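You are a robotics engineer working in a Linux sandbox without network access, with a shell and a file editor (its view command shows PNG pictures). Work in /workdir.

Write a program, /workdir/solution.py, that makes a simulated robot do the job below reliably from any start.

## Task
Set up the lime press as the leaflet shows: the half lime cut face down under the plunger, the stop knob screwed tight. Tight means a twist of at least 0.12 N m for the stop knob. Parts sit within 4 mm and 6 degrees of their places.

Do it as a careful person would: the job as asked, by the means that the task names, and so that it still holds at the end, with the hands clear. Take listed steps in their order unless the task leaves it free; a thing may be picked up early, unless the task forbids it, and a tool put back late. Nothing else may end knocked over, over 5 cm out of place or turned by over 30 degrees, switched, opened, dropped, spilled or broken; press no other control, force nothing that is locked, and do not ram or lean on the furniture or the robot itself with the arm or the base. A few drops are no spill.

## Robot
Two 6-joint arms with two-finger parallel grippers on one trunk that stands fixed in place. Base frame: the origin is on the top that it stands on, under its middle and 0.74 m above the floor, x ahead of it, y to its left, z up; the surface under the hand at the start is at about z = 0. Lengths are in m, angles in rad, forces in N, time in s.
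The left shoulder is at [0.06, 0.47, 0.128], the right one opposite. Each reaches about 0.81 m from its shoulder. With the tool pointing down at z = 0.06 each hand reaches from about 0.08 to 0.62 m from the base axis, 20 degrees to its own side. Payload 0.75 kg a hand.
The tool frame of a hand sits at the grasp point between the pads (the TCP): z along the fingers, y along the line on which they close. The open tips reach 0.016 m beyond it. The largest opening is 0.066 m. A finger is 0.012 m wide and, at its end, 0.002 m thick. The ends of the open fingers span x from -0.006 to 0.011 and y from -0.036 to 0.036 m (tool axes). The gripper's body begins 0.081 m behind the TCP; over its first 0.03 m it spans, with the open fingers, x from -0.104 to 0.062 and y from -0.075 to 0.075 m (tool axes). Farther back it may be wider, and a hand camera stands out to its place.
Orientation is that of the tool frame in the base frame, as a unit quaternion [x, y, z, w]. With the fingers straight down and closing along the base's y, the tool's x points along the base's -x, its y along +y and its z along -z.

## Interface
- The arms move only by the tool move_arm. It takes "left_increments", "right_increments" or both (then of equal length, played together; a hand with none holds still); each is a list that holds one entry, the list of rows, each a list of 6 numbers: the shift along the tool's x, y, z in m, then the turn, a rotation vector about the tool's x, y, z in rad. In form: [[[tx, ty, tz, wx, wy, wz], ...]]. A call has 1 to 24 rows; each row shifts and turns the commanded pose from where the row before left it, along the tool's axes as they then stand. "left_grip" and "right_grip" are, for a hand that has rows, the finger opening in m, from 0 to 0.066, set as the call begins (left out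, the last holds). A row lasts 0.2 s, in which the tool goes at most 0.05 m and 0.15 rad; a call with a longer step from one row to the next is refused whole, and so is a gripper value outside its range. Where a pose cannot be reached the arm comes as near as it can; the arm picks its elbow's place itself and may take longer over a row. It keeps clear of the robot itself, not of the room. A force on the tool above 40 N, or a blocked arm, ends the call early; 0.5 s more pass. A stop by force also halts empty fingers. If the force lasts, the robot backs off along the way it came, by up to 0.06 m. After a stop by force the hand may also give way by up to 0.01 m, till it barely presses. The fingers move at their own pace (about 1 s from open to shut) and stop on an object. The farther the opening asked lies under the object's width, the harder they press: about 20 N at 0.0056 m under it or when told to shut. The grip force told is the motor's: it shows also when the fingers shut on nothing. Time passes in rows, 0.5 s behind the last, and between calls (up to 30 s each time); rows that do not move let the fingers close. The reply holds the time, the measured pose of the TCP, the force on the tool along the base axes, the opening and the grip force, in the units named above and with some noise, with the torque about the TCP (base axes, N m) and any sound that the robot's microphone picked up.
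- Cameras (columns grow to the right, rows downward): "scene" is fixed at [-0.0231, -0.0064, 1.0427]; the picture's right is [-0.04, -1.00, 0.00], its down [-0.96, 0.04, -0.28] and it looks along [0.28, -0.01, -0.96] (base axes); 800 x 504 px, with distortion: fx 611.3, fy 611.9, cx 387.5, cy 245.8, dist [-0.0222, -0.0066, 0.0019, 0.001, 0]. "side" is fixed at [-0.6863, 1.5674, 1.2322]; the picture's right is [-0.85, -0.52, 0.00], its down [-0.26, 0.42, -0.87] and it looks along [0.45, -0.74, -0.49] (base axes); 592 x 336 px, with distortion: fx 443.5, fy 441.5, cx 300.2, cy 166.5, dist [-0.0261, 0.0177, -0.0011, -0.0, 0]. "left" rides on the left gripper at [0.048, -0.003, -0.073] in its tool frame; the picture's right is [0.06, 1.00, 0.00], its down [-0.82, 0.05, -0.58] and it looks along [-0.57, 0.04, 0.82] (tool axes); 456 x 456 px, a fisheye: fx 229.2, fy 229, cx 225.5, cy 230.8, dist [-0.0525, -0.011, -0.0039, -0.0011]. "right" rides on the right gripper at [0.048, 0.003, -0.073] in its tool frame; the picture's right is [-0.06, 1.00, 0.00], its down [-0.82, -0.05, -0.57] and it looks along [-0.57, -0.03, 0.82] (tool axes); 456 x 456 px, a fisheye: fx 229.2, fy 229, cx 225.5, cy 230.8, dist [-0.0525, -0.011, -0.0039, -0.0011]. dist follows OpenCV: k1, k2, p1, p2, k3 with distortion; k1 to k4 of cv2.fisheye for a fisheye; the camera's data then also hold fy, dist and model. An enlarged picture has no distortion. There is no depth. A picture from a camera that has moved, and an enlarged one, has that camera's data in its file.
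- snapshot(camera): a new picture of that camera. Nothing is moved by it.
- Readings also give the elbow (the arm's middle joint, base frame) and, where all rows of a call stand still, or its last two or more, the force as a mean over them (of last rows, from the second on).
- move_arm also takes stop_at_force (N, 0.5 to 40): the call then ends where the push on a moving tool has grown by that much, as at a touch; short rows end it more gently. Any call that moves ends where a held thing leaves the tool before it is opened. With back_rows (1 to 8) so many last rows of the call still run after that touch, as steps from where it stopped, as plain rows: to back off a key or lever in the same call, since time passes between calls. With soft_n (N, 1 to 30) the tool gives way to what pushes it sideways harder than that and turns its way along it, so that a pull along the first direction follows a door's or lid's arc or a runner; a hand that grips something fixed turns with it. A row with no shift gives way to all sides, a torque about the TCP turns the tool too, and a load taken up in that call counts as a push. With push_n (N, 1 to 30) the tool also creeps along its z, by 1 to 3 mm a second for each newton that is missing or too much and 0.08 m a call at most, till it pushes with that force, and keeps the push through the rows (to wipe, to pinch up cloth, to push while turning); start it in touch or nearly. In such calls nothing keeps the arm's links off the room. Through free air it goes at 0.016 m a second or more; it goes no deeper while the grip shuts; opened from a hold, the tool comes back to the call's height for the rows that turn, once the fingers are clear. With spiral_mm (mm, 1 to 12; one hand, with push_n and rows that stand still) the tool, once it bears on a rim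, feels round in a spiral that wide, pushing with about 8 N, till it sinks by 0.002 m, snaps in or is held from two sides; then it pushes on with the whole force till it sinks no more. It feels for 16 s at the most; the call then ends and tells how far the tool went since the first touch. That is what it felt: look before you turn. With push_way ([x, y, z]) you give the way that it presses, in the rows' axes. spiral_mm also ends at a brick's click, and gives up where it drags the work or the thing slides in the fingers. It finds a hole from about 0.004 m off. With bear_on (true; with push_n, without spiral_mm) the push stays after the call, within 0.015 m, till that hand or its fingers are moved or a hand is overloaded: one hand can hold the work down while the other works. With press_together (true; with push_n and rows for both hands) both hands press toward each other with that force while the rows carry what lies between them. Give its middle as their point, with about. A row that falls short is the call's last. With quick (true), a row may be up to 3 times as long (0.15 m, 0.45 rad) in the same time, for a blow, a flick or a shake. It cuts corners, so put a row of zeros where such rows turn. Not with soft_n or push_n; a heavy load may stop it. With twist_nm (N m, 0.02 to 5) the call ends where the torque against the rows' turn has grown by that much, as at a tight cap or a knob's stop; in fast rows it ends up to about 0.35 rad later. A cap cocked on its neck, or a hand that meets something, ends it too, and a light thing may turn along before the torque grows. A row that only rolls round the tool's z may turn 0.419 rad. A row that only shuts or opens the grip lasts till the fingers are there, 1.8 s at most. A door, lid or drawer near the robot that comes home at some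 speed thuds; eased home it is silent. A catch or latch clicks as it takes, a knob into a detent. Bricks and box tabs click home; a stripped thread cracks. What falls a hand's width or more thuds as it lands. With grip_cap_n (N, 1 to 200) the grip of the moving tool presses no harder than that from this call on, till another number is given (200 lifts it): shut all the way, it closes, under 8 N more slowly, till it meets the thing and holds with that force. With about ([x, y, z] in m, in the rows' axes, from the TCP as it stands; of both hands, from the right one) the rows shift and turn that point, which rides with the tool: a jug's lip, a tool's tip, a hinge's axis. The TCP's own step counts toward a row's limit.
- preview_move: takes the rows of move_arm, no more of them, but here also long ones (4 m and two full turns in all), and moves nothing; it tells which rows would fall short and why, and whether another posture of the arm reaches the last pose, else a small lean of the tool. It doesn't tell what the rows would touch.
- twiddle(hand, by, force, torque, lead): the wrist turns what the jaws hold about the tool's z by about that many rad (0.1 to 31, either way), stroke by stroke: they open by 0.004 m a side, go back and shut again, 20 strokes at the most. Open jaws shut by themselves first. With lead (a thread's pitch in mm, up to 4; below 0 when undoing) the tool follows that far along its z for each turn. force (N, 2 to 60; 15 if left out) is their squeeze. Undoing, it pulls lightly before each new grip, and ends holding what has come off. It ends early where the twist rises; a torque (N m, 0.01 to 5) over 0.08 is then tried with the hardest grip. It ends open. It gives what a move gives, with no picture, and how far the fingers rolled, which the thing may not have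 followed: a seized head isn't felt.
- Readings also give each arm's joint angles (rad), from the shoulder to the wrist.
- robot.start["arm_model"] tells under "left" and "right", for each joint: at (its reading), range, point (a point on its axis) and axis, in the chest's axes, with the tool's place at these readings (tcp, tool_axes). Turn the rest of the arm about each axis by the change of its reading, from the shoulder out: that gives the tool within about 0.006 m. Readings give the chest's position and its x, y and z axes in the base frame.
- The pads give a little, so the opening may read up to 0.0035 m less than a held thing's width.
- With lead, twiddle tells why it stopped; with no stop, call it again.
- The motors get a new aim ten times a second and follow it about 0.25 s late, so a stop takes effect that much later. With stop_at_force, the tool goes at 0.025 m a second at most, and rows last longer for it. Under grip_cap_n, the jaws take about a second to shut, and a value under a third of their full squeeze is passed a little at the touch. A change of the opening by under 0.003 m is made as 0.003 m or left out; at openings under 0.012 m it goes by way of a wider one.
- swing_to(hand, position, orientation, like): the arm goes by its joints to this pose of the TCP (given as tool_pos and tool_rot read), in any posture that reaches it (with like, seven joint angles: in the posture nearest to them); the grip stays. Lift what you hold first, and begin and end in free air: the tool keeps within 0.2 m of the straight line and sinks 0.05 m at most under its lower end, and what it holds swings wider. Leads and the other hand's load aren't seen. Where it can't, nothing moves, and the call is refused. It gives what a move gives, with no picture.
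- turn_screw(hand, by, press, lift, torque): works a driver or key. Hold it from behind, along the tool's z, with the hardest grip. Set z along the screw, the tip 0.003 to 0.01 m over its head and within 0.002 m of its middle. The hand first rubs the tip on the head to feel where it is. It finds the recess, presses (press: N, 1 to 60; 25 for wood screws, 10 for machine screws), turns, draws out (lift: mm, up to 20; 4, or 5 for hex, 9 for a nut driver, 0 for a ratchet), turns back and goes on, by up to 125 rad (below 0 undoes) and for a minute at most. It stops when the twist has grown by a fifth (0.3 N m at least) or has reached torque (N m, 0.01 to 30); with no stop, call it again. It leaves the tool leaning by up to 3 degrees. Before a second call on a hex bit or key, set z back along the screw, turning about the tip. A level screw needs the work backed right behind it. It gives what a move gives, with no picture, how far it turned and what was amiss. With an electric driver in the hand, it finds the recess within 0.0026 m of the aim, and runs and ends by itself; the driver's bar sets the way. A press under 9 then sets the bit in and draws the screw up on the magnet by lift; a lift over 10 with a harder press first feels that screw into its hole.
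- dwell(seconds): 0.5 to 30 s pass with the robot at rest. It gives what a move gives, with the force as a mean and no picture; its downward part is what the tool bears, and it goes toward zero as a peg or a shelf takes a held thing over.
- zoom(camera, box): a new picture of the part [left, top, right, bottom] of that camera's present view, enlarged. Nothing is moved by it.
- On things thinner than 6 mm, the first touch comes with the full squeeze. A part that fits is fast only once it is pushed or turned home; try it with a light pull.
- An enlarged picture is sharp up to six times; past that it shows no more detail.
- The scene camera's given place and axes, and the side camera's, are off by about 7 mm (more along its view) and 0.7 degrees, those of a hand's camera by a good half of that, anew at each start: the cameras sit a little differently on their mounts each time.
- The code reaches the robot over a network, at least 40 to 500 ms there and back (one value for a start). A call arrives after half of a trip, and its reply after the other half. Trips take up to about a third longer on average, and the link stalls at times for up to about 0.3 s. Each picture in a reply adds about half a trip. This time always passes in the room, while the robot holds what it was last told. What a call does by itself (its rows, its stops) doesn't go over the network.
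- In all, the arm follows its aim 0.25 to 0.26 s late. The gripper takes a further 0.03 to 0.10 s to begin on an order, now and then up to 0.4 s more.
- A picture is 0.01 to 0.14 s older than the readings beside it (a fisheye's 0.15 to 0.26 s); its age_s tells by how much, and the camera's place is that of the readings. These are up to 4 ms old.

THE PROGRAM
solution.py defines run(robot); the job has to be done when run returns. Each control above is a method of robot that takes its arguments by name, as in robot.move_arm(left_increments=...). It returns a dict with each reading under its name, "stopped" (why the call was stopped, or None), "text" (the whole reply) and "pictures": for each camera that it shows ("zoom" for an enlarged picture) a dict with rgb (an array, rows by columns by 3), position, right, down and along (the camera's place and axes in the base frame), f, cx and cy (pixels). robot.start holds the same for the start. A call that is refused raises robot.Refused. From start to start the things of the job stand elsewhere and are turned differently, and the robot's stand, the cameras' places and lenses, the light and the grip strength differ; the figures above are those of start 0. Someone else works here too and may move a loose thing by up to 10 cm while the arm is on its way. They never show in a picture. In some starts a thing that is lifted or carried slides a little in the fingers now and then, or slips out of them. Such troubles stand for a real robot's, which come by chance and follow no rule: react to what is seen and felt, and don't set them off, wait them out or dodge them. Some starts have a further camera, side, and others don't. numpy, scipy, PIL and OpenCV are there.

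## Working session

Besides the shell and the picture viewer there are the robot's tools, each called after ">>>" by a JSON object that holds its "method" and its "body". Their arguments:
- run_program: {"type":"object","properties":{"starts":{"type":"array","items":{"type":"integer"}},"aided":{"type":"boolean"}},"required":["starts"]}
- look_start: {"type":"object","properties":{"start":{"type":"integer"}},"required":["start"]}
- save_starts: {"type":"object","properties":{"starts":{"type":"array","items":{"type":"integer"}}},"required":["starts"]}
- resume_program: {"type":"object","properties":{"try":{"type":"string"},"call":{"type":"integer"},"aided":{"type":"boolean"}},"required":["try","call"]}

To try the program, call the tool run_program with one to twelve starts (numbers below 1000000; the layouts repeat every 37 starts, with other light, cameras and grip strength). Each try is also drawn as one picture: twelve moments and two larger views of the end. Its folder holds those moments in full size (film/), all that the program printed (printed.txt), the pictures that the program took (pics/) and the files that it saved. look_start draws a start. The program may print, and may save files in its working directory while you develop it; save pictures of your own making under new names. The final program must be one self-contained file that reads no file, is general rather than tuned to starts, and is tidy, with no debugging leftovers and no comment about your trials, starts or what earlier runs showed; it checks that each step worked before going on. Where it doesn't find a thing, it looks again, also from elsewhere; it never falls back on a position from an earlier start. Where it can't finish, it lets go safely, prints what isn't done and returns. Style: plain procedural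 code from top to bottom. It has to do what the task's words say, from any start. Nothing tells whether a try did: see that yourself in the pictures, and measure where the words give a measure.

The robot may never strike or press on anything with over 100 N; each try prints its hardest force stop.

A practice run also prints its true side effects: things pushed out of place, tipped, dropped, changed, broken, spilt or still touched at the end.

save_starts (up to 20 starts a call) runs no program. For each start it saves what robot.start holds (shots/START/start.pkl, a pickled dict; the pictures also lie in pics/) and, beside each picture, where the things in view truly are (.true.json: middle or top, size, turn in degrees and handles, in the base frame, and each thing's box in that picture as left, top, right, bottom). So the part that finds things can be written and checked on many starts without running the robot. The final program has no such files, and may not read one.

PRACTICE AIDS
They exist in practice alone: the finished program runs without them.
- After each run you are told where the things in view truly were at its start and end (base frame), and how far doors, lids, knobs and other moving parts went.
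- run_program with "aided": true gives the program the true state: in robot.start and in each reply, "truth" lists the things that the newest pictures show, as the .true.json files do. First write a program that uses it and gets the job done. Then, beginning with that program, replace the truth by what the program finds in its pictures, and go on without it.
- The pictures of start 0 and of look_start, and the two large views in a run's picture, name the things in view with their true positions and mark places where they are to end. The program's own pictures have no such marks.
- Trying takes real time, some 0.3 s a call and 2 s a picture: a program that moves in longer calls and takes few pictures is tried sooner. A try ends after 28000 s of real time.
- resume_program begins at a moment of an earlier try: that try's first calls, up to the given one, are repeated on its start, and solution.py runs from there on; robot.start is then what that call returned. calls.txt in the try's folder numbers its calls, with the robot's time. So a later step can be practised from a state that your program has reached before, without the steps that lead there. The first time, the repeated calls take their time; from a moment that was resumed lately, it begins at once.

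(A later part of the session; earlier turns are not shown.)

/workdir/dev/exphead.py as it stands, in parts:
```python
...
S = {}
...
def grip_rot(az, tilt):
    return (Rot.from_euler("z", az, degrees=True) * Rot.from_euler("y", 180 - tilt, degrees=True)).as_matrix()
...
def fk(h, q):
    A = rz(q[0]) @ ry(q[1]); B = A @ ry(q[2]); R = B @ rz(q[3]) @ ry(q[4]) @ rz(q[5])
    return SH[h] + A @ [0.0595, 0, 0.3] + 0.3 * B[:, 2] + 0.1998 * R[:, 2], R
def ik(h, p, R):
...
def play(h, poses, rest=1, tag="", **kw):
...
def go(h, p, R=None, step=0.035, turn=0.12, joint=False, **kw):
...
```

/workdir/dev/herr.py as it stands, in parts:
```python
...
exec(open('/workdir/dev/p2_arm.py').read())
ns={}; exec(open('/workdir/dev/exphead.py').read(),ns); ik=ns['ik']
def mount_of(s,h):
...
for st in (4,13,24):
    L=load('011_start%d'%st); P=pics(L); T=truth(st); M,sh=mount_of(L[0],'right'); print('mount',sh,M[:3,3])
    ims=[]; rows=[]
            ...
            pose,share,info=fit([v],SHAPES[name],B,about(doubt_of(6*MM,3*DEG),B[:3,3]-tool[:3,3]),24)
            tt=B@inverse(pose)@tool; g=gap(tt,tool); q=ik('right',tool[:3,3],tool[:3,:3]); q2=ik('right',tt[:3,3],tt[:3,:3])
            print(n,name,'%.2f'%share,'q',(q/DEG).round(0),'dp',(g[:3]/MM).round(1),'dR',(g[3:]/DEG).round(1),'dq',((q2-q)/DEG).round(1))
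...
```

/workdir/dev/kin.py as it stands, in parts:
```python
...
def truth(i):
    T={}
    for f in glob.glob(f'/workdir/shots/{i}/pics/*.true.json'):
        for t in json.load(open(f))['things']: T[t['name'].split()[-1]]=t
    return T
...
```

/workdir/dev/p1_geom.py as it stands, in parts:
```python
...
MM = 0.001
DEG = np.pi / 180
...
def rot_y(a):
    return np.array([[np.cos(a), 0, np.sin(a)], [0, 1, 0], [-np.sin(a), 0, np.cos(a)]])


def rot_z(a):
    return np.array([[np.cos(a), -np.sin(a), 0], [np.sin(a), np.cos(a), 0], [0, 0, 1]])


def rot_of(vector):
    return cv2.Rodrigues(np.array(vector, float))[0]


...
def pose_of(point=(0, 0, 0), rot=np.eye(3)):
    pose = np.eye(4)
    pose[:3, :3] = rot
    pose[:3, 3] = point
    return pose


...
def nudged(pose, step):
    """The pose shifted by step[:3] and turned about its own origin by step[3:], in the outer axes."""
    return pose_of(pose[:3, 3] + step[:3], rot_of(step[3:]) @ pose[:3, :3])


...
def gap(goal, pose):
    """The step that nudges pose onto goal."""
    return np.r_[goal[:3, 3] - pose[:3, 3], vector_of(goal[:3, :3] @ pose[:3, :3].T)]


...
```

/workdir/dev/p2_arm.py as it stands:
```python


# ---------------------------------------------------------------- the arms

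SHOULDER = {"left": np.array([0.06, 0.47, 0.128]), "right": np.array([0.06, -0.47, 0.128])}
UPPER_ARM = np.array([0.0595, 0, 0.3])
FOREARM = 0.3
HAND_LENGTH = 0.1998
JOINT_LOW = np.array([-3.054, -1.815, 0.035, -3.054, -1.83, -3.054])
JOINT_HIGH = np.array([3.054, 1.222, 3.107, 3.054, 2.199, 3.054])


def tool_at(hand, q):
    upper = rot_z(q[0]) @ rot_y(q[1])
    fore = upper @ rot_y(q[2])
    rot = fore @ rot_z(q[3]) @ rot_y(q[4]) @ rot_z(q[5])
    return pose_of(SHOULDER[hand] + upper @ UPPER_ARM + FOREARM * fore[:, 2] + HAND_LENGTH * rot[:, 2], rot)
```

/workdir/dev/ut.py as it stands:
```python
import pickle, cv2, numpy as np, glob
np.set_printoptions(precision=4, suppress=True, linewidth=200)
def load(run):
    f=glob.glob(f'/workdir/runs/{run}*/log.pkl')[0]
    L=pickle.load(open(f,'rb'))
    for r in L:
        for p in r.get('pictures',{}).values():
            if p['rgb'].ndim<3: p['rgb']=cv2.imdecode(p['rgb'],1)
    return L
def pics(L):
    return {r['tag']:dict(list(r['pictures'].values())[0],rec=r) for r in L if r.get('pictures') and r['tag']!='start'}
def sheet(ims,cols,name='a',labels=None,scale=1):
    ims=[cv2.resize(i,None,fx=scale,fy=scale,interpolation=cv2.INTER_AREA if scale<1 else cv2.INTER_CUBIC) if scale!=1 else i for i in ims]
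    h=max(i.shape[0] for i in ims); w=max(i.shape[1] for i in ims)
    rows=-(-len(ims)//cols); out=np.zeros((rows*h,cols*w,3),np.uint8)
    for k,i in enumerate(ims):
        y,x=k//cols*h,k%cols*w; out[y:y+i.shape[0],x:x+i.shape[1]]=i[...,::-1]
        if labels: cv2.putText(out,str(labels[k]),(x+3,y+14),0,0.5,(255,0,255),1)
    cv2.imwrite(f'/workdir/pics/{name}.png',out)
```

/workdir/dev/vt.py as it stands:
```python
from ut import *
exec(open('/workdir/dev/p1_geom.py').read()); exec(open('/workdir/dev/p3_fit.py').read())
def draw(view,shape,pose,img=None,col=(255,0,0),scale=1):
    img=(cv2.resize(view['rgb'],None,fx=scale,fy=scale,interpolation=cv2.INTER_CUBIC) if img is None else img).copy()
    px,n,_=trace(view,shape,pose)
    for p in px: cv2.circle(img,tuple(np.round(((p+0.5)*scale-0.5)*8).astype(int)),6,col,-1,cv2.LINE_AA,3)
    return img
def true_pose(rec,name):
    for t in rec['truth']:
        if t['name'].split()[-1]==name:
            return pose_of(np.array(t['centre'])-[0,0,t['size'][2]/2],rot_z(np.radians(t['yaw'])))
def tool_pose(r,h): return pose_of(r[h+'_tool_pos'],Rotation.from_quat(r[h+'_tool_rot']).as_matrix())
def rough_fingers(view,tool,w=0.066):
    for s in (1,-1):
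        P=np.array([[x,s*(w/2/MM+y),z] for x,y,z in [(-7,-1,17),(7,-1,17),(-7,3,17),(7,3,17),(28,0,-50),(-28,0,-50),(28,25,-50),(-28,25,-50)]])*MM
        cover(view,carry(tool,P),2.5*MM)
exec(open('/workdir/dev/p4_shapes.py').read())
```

View /workdir/pics/a.png

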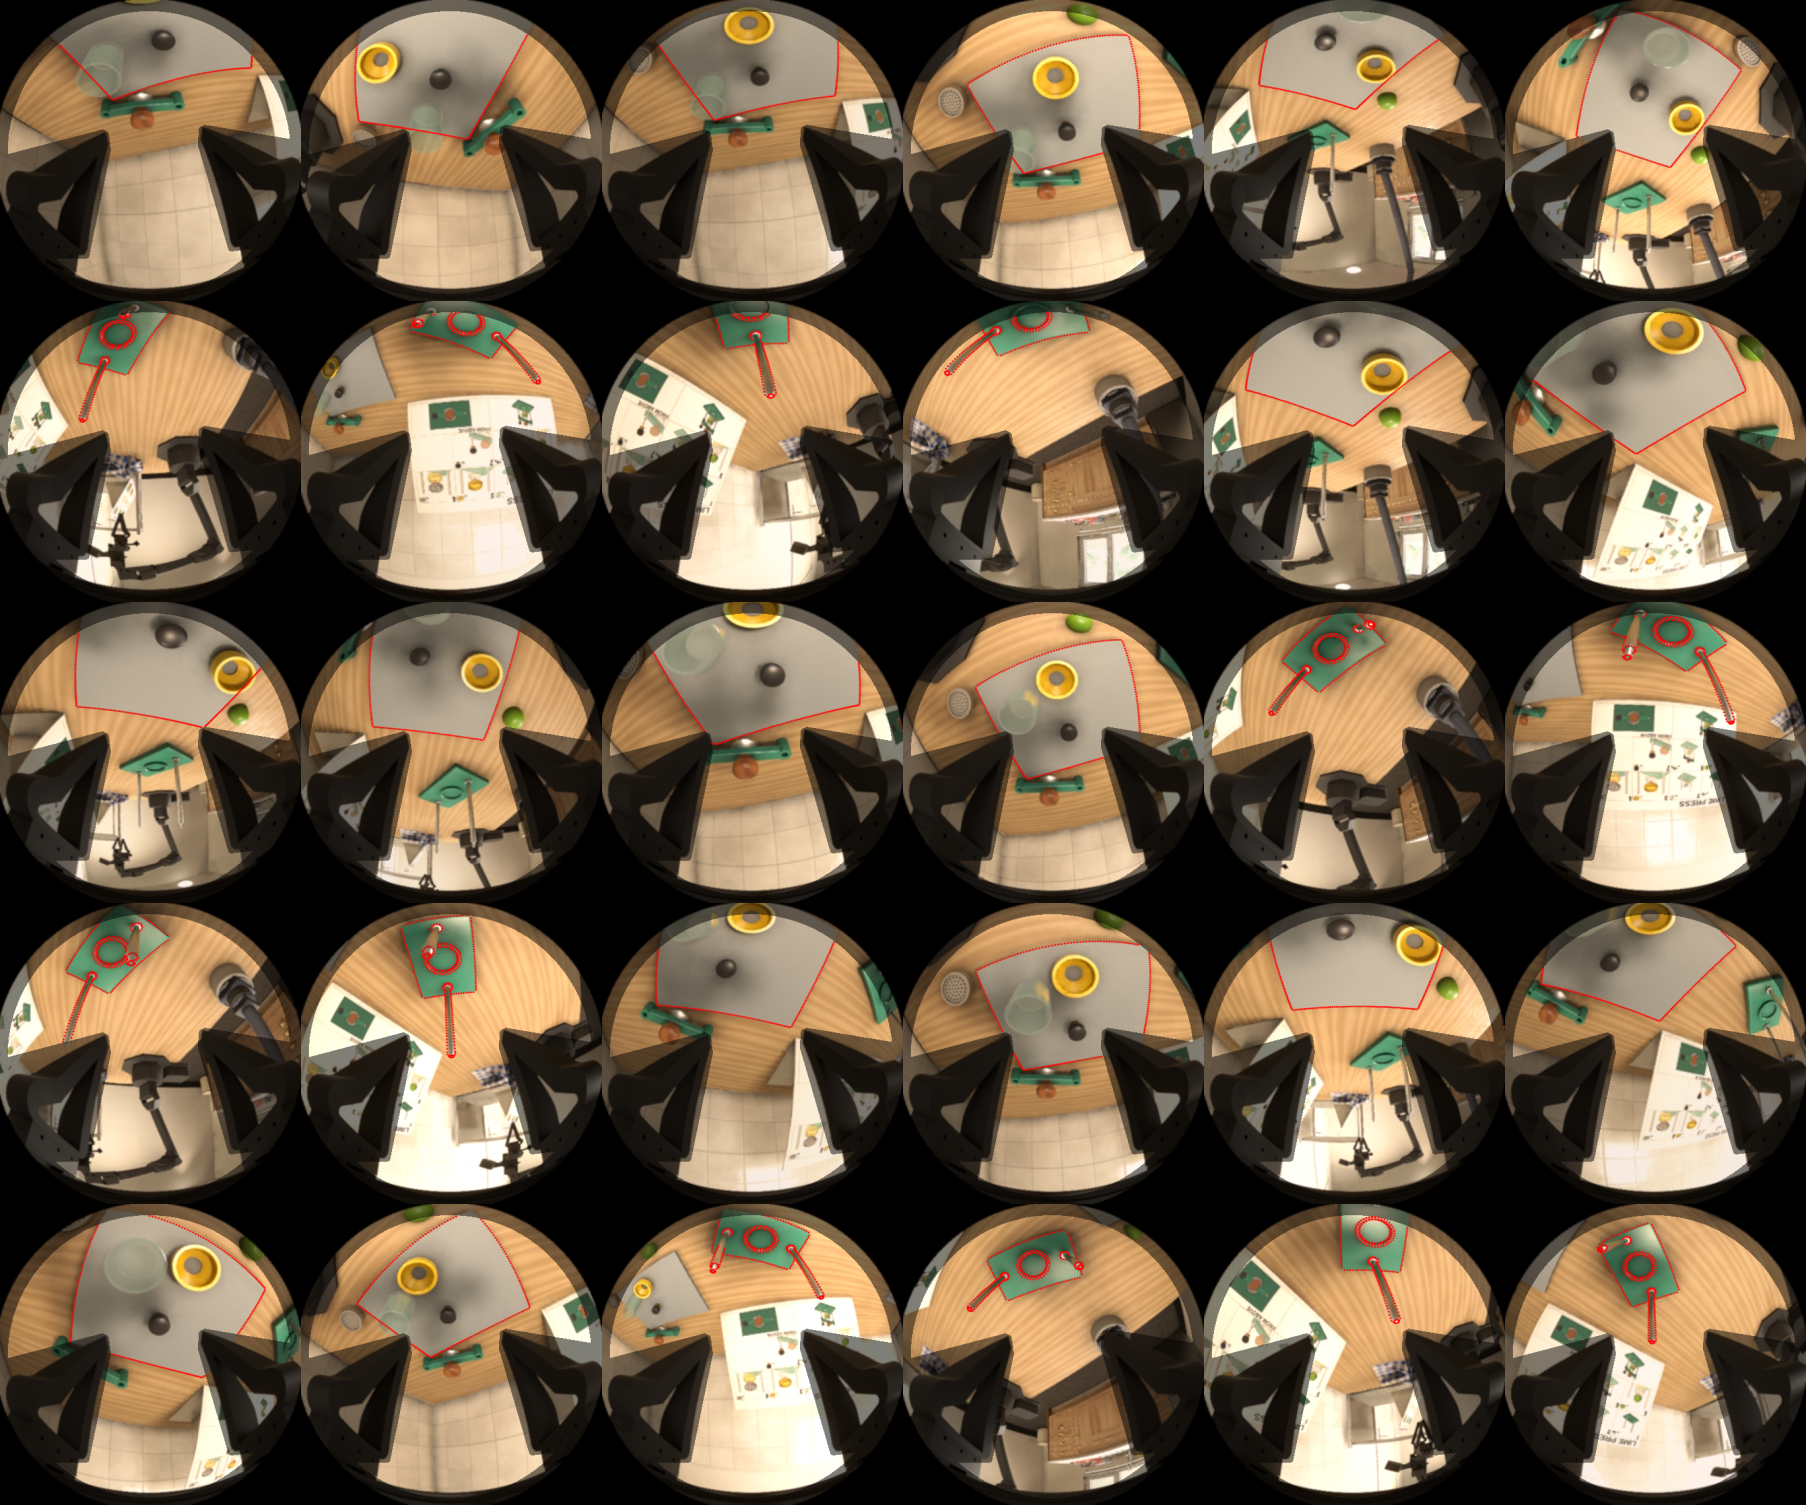

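```bash
cd /workdir/dev; sed -i "s/; q2=ik('right',tt\[:3,3\],tt\[:3,:3\])/; q2=q/; s/^            print(n,name.*$//" herr.py; python3 herr.py; cat > herr2.py <<'EOF'
from vt import *
from kin import truth
from scipy.optimize import least_squares
exec(open('/workdir/dev/p2_arm.py').read())
out=pickle.load(open('herr.pkl','rb'))
def torque(q):
    def U(q):
        upper=rot_z(q[0])@rot_y(q[1]); fore=upper@rot_y(q[2]); rot=fore@rot_z(q[3])@rot_y(q[4])
        e=upper@UPPER_ARM; w=e+0.3*fore[:,2]
        return 0.8*e[2]/2+0.9*(e[2]+w[2])/2+0.9*(w[2]+0.08*rot[2,2])
    return np.array([-(U(q+1e-5*np.eye(6)[j])-U(q))/1e-5*9.81 for j in range(6)])
for st,rows in out.items():
    T=truth(st)
    rows=[r for r in rows if r[1]>(0.85 if r[0]=='board' else 0.7)]
    for label,on in (('offsets+things',[1,0,1,0,0]),('+mount',[1,1,1,0,0]),('+mount+sag',[1,1,1,1,0]),('+mount+sag+root',[1,1,1,1,1])):
        def res(x,raw=False):
            R=[]
            for name,share,q,g,tool,info in rows:
                c=np.array(T[name]['centre'])*[1,1,0]; k=12 if name=='base' else 15
                W=pose_of(c+[x[k]*MM,x[k+1]*MM,0],rot_z(x[k+2]*DEG))@pose_of(-c)
                meas=W@nudged(tool,g)
                pred=tool_at('right',q+x[:6]*DEG+on[3]*x[18:24]*DEG*torque(q))@pose_of(on[1]*x[6:9]*MM,rot_of(on[1]*x[9:12]*DEG))
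                pred=pose_of(on[4]*x[24:27]*MM+SHOULDER['right'],rot_of(on[4]*x[27:30]*DEG))@pose_of(-SHOULDER['right'])@pred
                R.append(gap(meas,pred)/np.r_[[MM]*3,[0.3*DEG]*3])
            if raw: return np.array(R)*[1,1,1,.3,.3,.3]
            return np.r_[np.ravel(R),x[:6]/5,x[6:9]/3,x[9:12]/0.5,x[12:18]/0.4,x[18:24]/1,x[24:27]/3,x[27:30]/.5]
        x=least_squares(res,np.zeros(30)).x
        print(st,len(rows),label,'rms',np.sqrt((res(x,True)**2).mean(0)).round(2),'dq',x[:6].round(1),'mount',x[6:12].round(1),'things',x[12:18].round(1),'sag',x[18:24].round(2),'root',x[24:].round(1))
EOF
python3 herr2.py
```

```text
mount 0.9687569699419141 [ 0.0503  0.0009 -0.0807]
mount 0.9778493660015288 [ 0.0518 -0.0009 -0.0723]
mount 0.9464557402677026 [ 0.0434  0.0008 -0.0655]
4 22 offsets+things rms [1.21 0.89 0.52 0.27 0.37 0.21] dq [ 1.8  0.3 -0.6 -4.2 -0.2 -5.3] mount [ 0.  0.  0. -0. -0. -0.] things [-1.1 -1.  -0.3  1.3 -0.5 -0.4] sag [0. 0. 0. 0. 0. 0.] root [0. 0. 0. 0. 0. 0.]
4 22 +mount rms [0.99 0.72 0.46 0.17 0.23 0.17] dq [ 1.8  0.2 -0.2 -4.3 -0.7 -5.9] mount [-0.4 -0.4 -2.6 -0.5 -0.1 -0.1] things [-0.8 -0.6  0.5  1.1 -0.7  0.3] sag [0. 0. 0. 0. 0. 0.] root [0. 0. 0. 0. 0. 0.]
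4 22 +mount+sag rms [1.01 0.72 0.46 0.17 0.22 0.16] dq [ 1.8  0.2 -0.2 -4.3 -0.7 -5.9] mount [-0.3 -0.4 -2.6 -0.5 -0.1 -0.1] things [-0.8 -0.6  0.5  1.  -0.7  0.3] sag [-0.    0.01  0.01 -0.03 -0.57  0.  ] root [0. 0. 0. 0. 0. 0.]
4 22 +mount+sag+root rms [0.74 0.6  0.42 0.13 0.22 0.17] dq [ 1.4 -0.1 -0.5 -4.3 -0.5 -5.8] mount [ 0.5 -0.3 -1.2 -0.5 -0.2 -0.1] things [-0.1  0.   0.   0.1 -0.1 -0.1] sag [ 0.    0.01  0.06  0.01 -0.25  0.  ] root [-2.1  3.1  0.9 -0.2  0.2  0. ]
13 30 offsets+things rms [1.01 1.17 1.09 0.21 0.23 0.11] dq [-0.2 -0.3  0.1  1.3 -0.5  1.5] mount [-0. -0.  0. -0.  0. -0.] things [ 0.9  0.7 -0.2  0.5  1.3  0.4] sag [0. 0. 0. 0. 0. 0.] root [0. 0. 0. 0. 0. 0.]
13 30 +mount rms [0.62 0.63 0.84 0.19 0.18 0.1 ] dq [-0.2 -0.1  0.2  1.2 -0.6  1.4] mount [ 1.   0.2 -1.9 -0.1 -0.2  0. ] things [ 0.7  0.3 -0.1  0.1  1.   0.4] sag [0. 0. 0. 0. 0. 0.] root [0. 0. 0. 0. 0. 0.]
13 30 +mount+sag rms [0.6  0.62 0.45 0.15 0.2  0.11] dq [-0.2 -0.7  0.4  1.3 -0.6  1.4] mount [ 1.1  0.2 -1.5 -0.1 -0.2  0. ] things [ 0.6  0.1 -0.1 -0.4  0.7  0.4] sag [ 0.    0.07 -0.03  0.05 -0.23  0.  ] root [0. 0. 0. 0. 0. 0.]
13 30 +mount+sag+root rms [0.48 0.57 0.34 0.11 0.13 0.11] dq [-0.3  0.5  0.5  1.4 -0.7  1.4] mount [ 0.9  0.2 -0.7 -0.1 -0.2  0. ] things [ 0.   0.  -0.2 -0.   0.   0.3] sag [ 0.    0.   -0.12  0.24  0.08 -0.  ] root [-1.2 -1.9  1.2  0.2 -0.5 -0. ]
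24 22 offsets+things rms [1.66 2.17 1.92 0.51 0.38 0.19] dq [-2.6 -0.9  0.5  7.1  0.6  0.5] mount [-0.  0. -0. -0.  0.  0.] things [ 1.5  2.1 -0.6 -1.1  1.  -0.5] sag [0. 0. 0. 0. 0. 0.] root [0. 0. 0. 0. 0. 0.]
24 22 +mount rms [1.71 1.94 1.73 0.4  0.4  0.2 ] dq [-2.6 -0.8  0.1  7.1  1.   0.4] mount [ 1.7  0.6  1.1 -0.2 -0.3  0. ] things [ 1.3  1.3 -0.5 -1.2  1.  -0.4] sag [0. 0. 0. 0. 0. 0.] root [0. 0. 0. 0. 0. 0.]
24 22 +mount+sag rms [1.69 1.86 1.4  0.42 0.38 0.19] dq [-2.6 -1.2  3.   7.1  1.   0.4] mount [ 1.4  0.6  1.4 -0.1 -0.4  0. ] things [ 1.3  1.1 -0.5 -1.6  0.7 -0.4] sag [-0.    0.04 -0.71  0.5   0.9   0.  ] root [0. 0. 0. 0. 0. 0.]
24 22 +mount+sag+root rms [1.31 1.61 1.08 0.45 0.34 0.17] dq [-1.5 -1.1  1.5  6.5  0.6  0.6] mount [ 0.9  0.4  0.8  0.1 -0.3  0. ] things [ 0.2  0.2  0.1 -0.3 -0.1  0.5] sag [-0.    0.11 -0.37  0.13  0.52  0.  ] root [ 3.  -5.2  1.1  0.5  0.7 -0. ]
```

```bash
cd /workdir/dev; cat > lag.py <<'EOF'
from vt import *
exec(open('/workdir/dev/p2_arm.py').read())
ns={}; exec(open('/workdir/dev/exphead.py').read(),ns); ik=ns['ik']
def torque(q):
    def U(q):
        upper=rot_z(q[0])@rot_y(q[1]); fore=upper@rot_y(q[2]); rot=fore@rot_z(q[3])@rot_y(q[4])
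        e=upper@UPPER_ARM; w=e+0.3*fore[:,2]
        return 0.8*e[2]/2+0.9*(e[2]+w[2])/2+0.9*(w[2]+0.08*rot[2,2])
    return np.array([-(U(q+1e-5*np.eye(6)[j])-U(q))/1e-5*9.81 for j in range(6)])
import matplotlib; matplotlib.use('Agg'); import matplotlib.pyplot as plt
fig,ax=plt.subplots(3,6,figsize=(18,9))
for si,st in enumerate((4,13,24)):
    L=load('011_start%d'%st); prev=None; D=[]
    for r in L:
        if 'cmd' not in r or r['cmd'][0][1]>0.3: continue
        q=np.array(r['right_joint angles'])[[0,1,3,4,5,6]]; c=ik('right',*r['cmd'])
        if prev is not None and r['tag']: D.append((c-q,q-prev,torque(q)))
        prev=q
    lag,mv,tq=map(np.array,zip(*D))
    for j in range(6):
        ax[si,j].scatter(tq[:,j] if j in (1,2,3,4) else mv[:,j],lag[:,j]*1e3,c=np.where(mv[:,j]>0,'r','b'),s=5+40*np.minimum(np.abs(mv[:,j])/0.3,1)); ax[si,j].grid()
plt.tight_layout(); plt.savefig('/workdir/pics/a.png',dpi=80)
EOF
python3 lag.py
```

```text
Traceback (most recent call last):
  File "/workdir/dev/lag.py", line 10, in <module>
    import matplotlib; matplotlib.use('Agg'); import matplotlib.pyplot as plt
    ^^^^^^^^^^^^^^^^^
ModuleNotFoundError: No module named 'matplotlib'
```

View /workdir/pics/a.png

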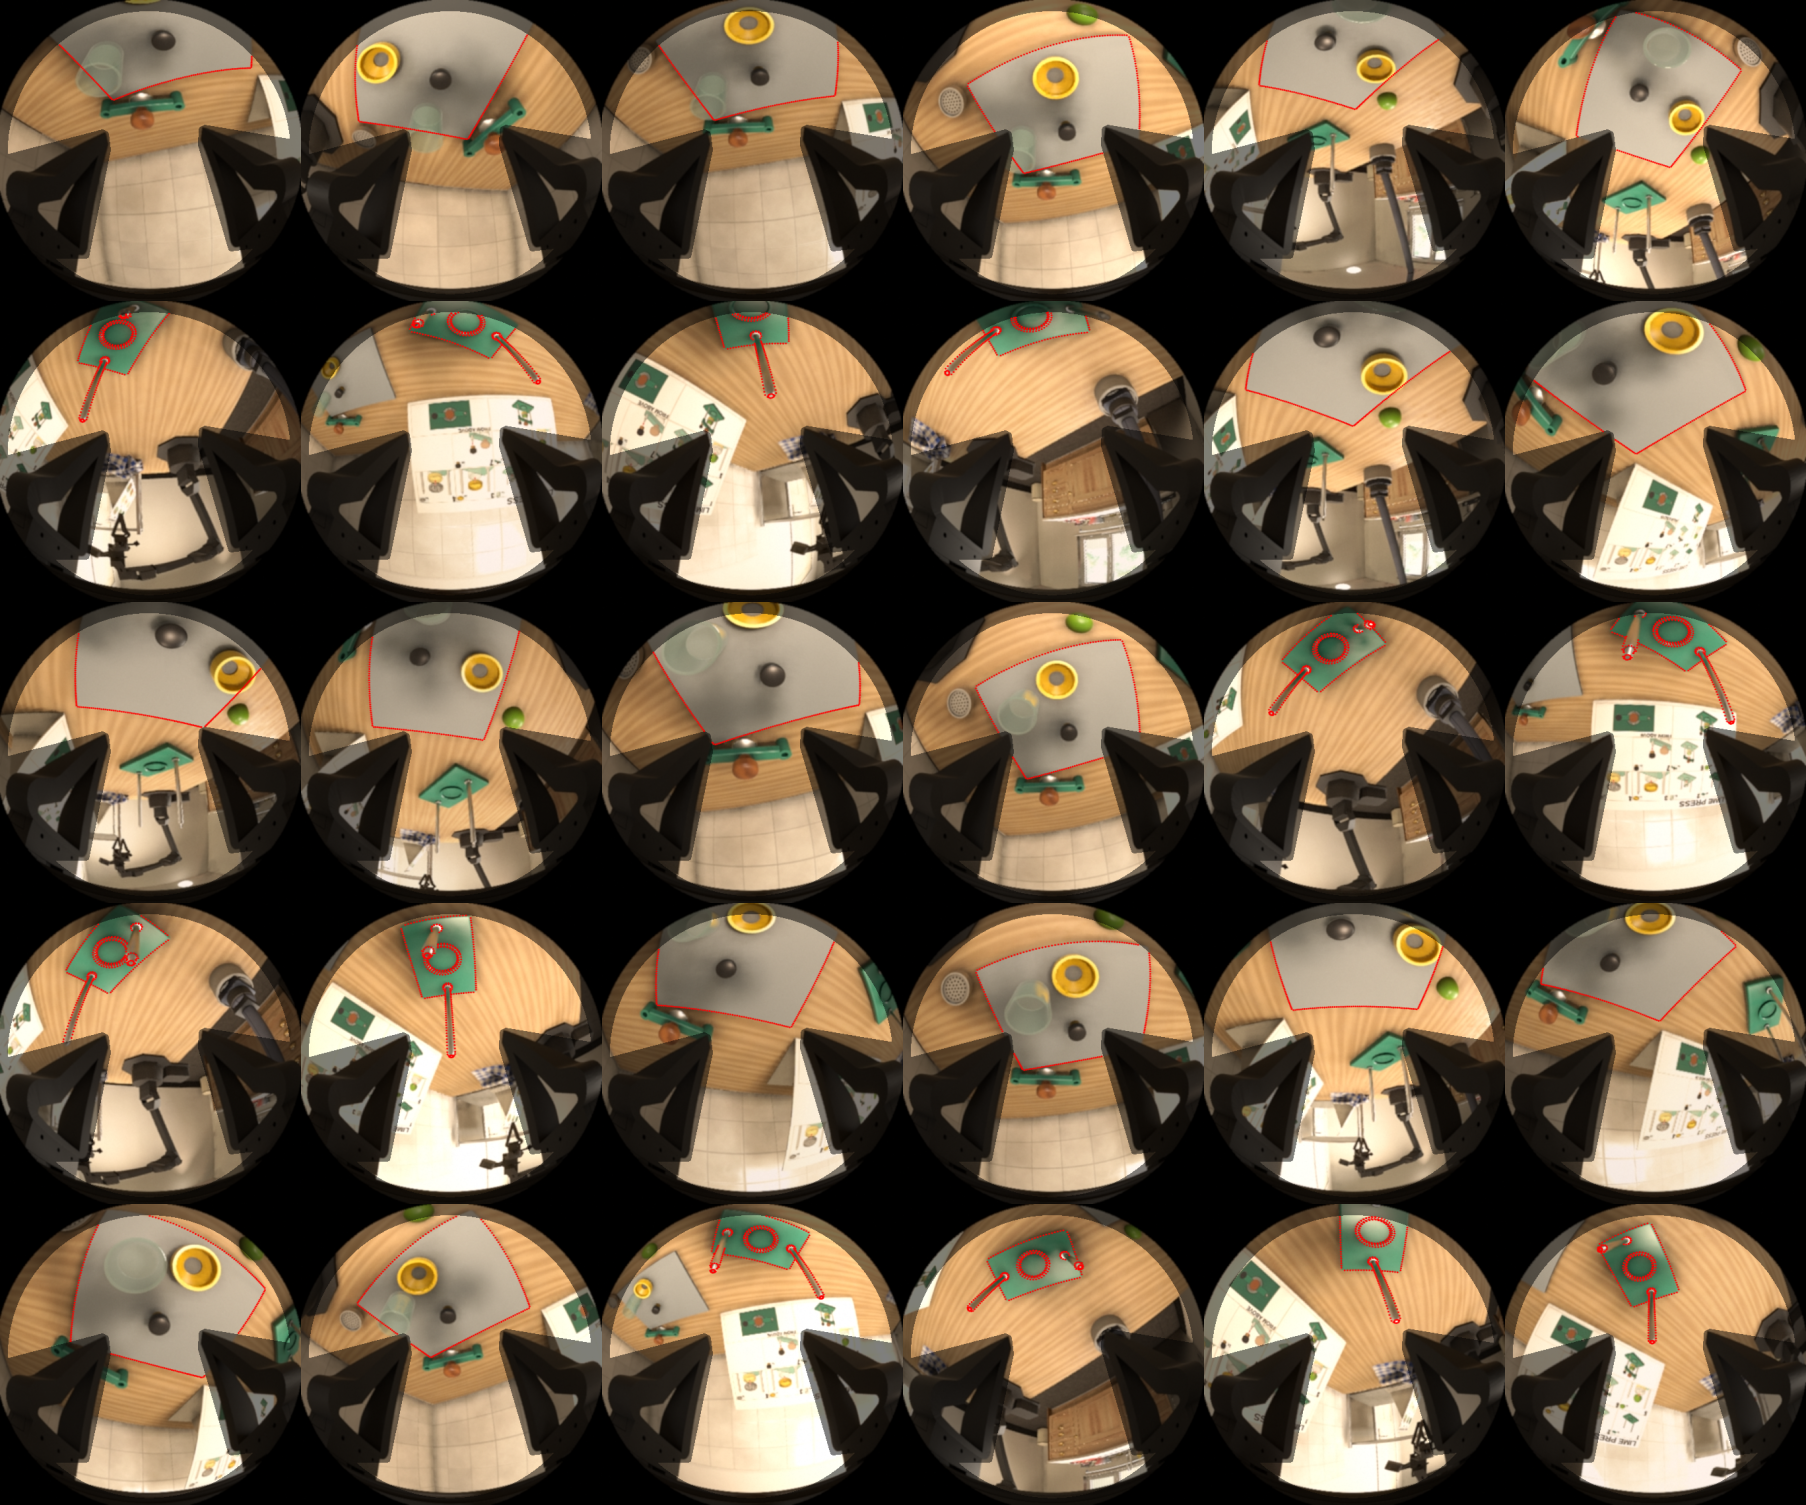

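```bash
cd /workdir/dev; cat >> ut.py <<'EOF'
def scatter(x,y,col,title='',size=(300,260)):
    im=np.full((size[1],size[0],3),255,np.uint8); x=np.asarray(x,float); y=np.asarray(y,float)
    x0,x1=min(x.min(),0),max(x.max(),0); y0,y1=min(y.min(),0),max(y.max(),0)
    X=lambda v:int(35+(v-x0)/(x1-x0+1e-9)*(size[0]-45)); Y=lambda v:int(size[1]-20-(v-y0)/(y1-y0+1e-9)*(size[1]-45))
    cv2.line(im,(X(x0),Y(0)),(X(x1),Y(0)),(180,180,180)); cv2.line(im,(X(0),Y(y0)),(X(0),Y(y1)),(180,180,180))
    for a,b,c in zip(x,y,col): cv2.circle(im,(X(a),Y(b)),2,(255,0,0) if c else (0,0,255),-1)
    for t,p in ((title,(60,12)),('%.1f'%y1,(0,Y(y1)+4)),('%.1f'%y0,(0,Y(y0))),('%.1f'%x0,(30,size[1]-4)),('%.1f'%x1,(size[0]-35,size[1]-4))): cv2.putText(im,t,p,0,0.4,(0,0,0))
    return im
EOF
python3 - <<'EOF'
s=open('lag.py').read()
s=s.replace("import matplotlib; matplotlib.use('Agg'); import matplotlib.pyplot as plt\nfig,ax=plt.subplots(3,6,figsize=(18,9))","ims=[]")
s=s[:s.index("        ax[si,j]")]+"        ims.append(scatter(tq[:,j] if j in (1,2,3,4) else mv[:,j],lag[:,j]*1e3,mv[:,j]>0,f'{st} q{j}'))\nsheet(ims,6,'b')\n"
open('lag.py','w').write(s)
EOF
python3 lag.py
```

```text
(no output)
```

View /workdir/pics/b.png

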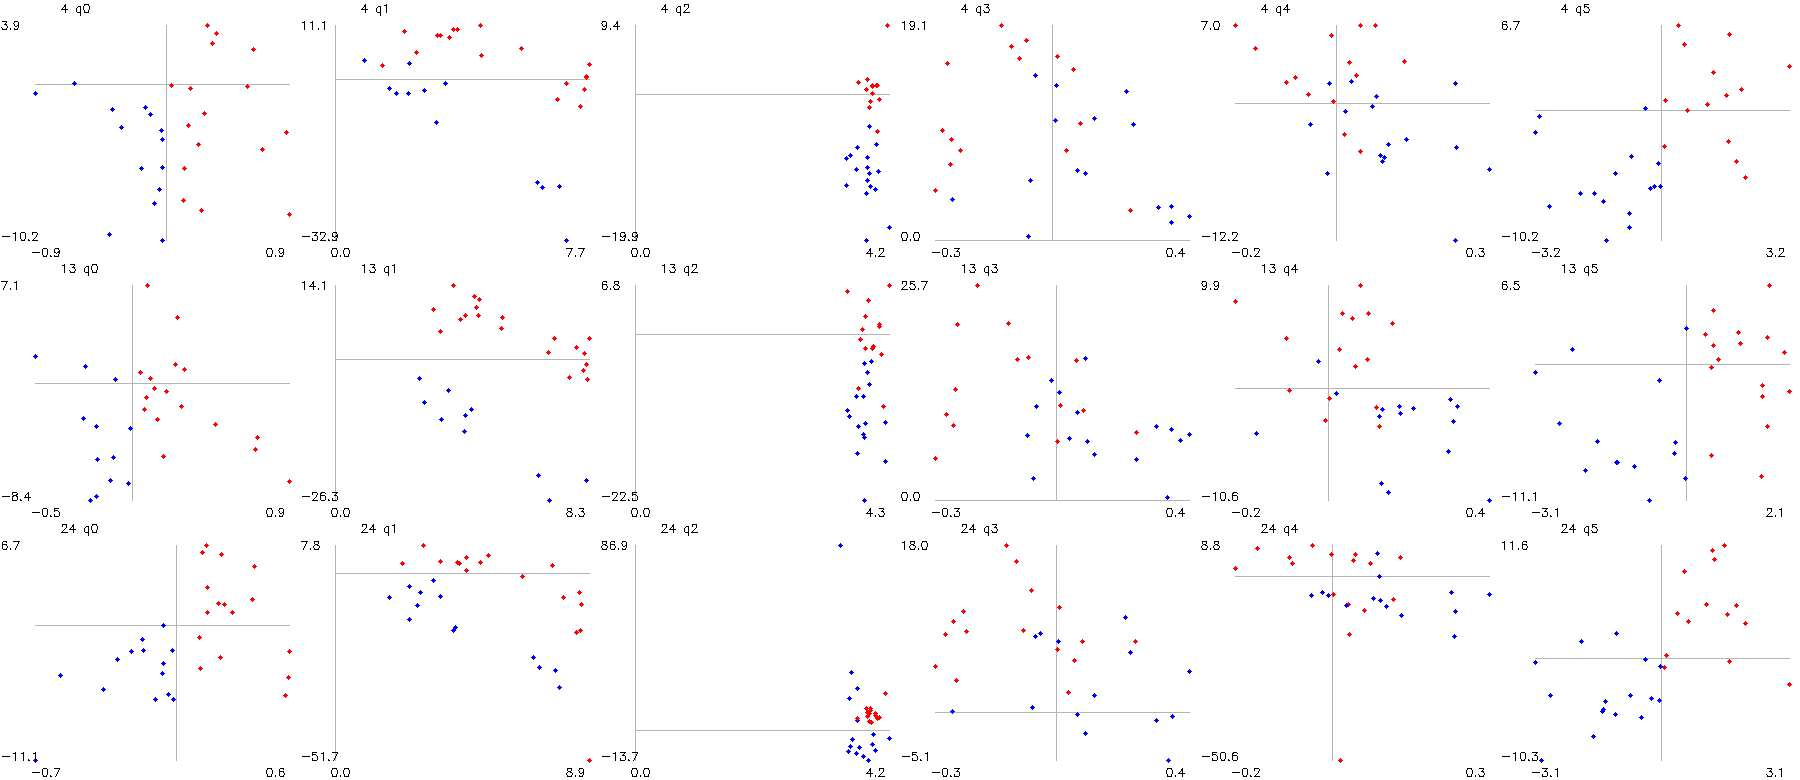

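```bash
cd /workdir/dev; cat exphead.py - > ../solution.py <<'EOF'
def main(robot):
    h = "right"
    for k, (p, az, tilt) in enumerate((([0.22, -0.36, 0.14], 40, 10), ([0.36, -0.25, 0.14], 60, 30), ([0.45, -0.08, 0.24], 45, 30))):
        R = grip_rot(az, tilt); p = np.array(p)
        go(h, p, R, joint=True, rest=2, tag="arrive")
        r = robot.swing_to(hand=h, position=list(map(float, p)), orientation=list(map(float, Rot.from_matrix(R).as_quat())), like=list(S["r"]["right_joint angles"]))
        print("swing", r["time"], (np.array(r["right_tool_pos"]) - p) * 1e3, r["text"][:200])
        S[h] = (p, R)
        q0 = ik(h, p, R)
        sg = np.array([1, -1, 1, -1, -1, 1])
        for a in [30] + list(range(26, -15, -4)) + list(range(-10, 31, 4)):
            play(h, [fk(h, q0 + sg * a * 1e-3)], rest=1, tag="z%d" % k)
        r = robot.dwell(seconds=3); print("dwell", r["right_tool_pos"], S["r"]["right_tool_pos"])
EOF
```

```text
(no output)
```

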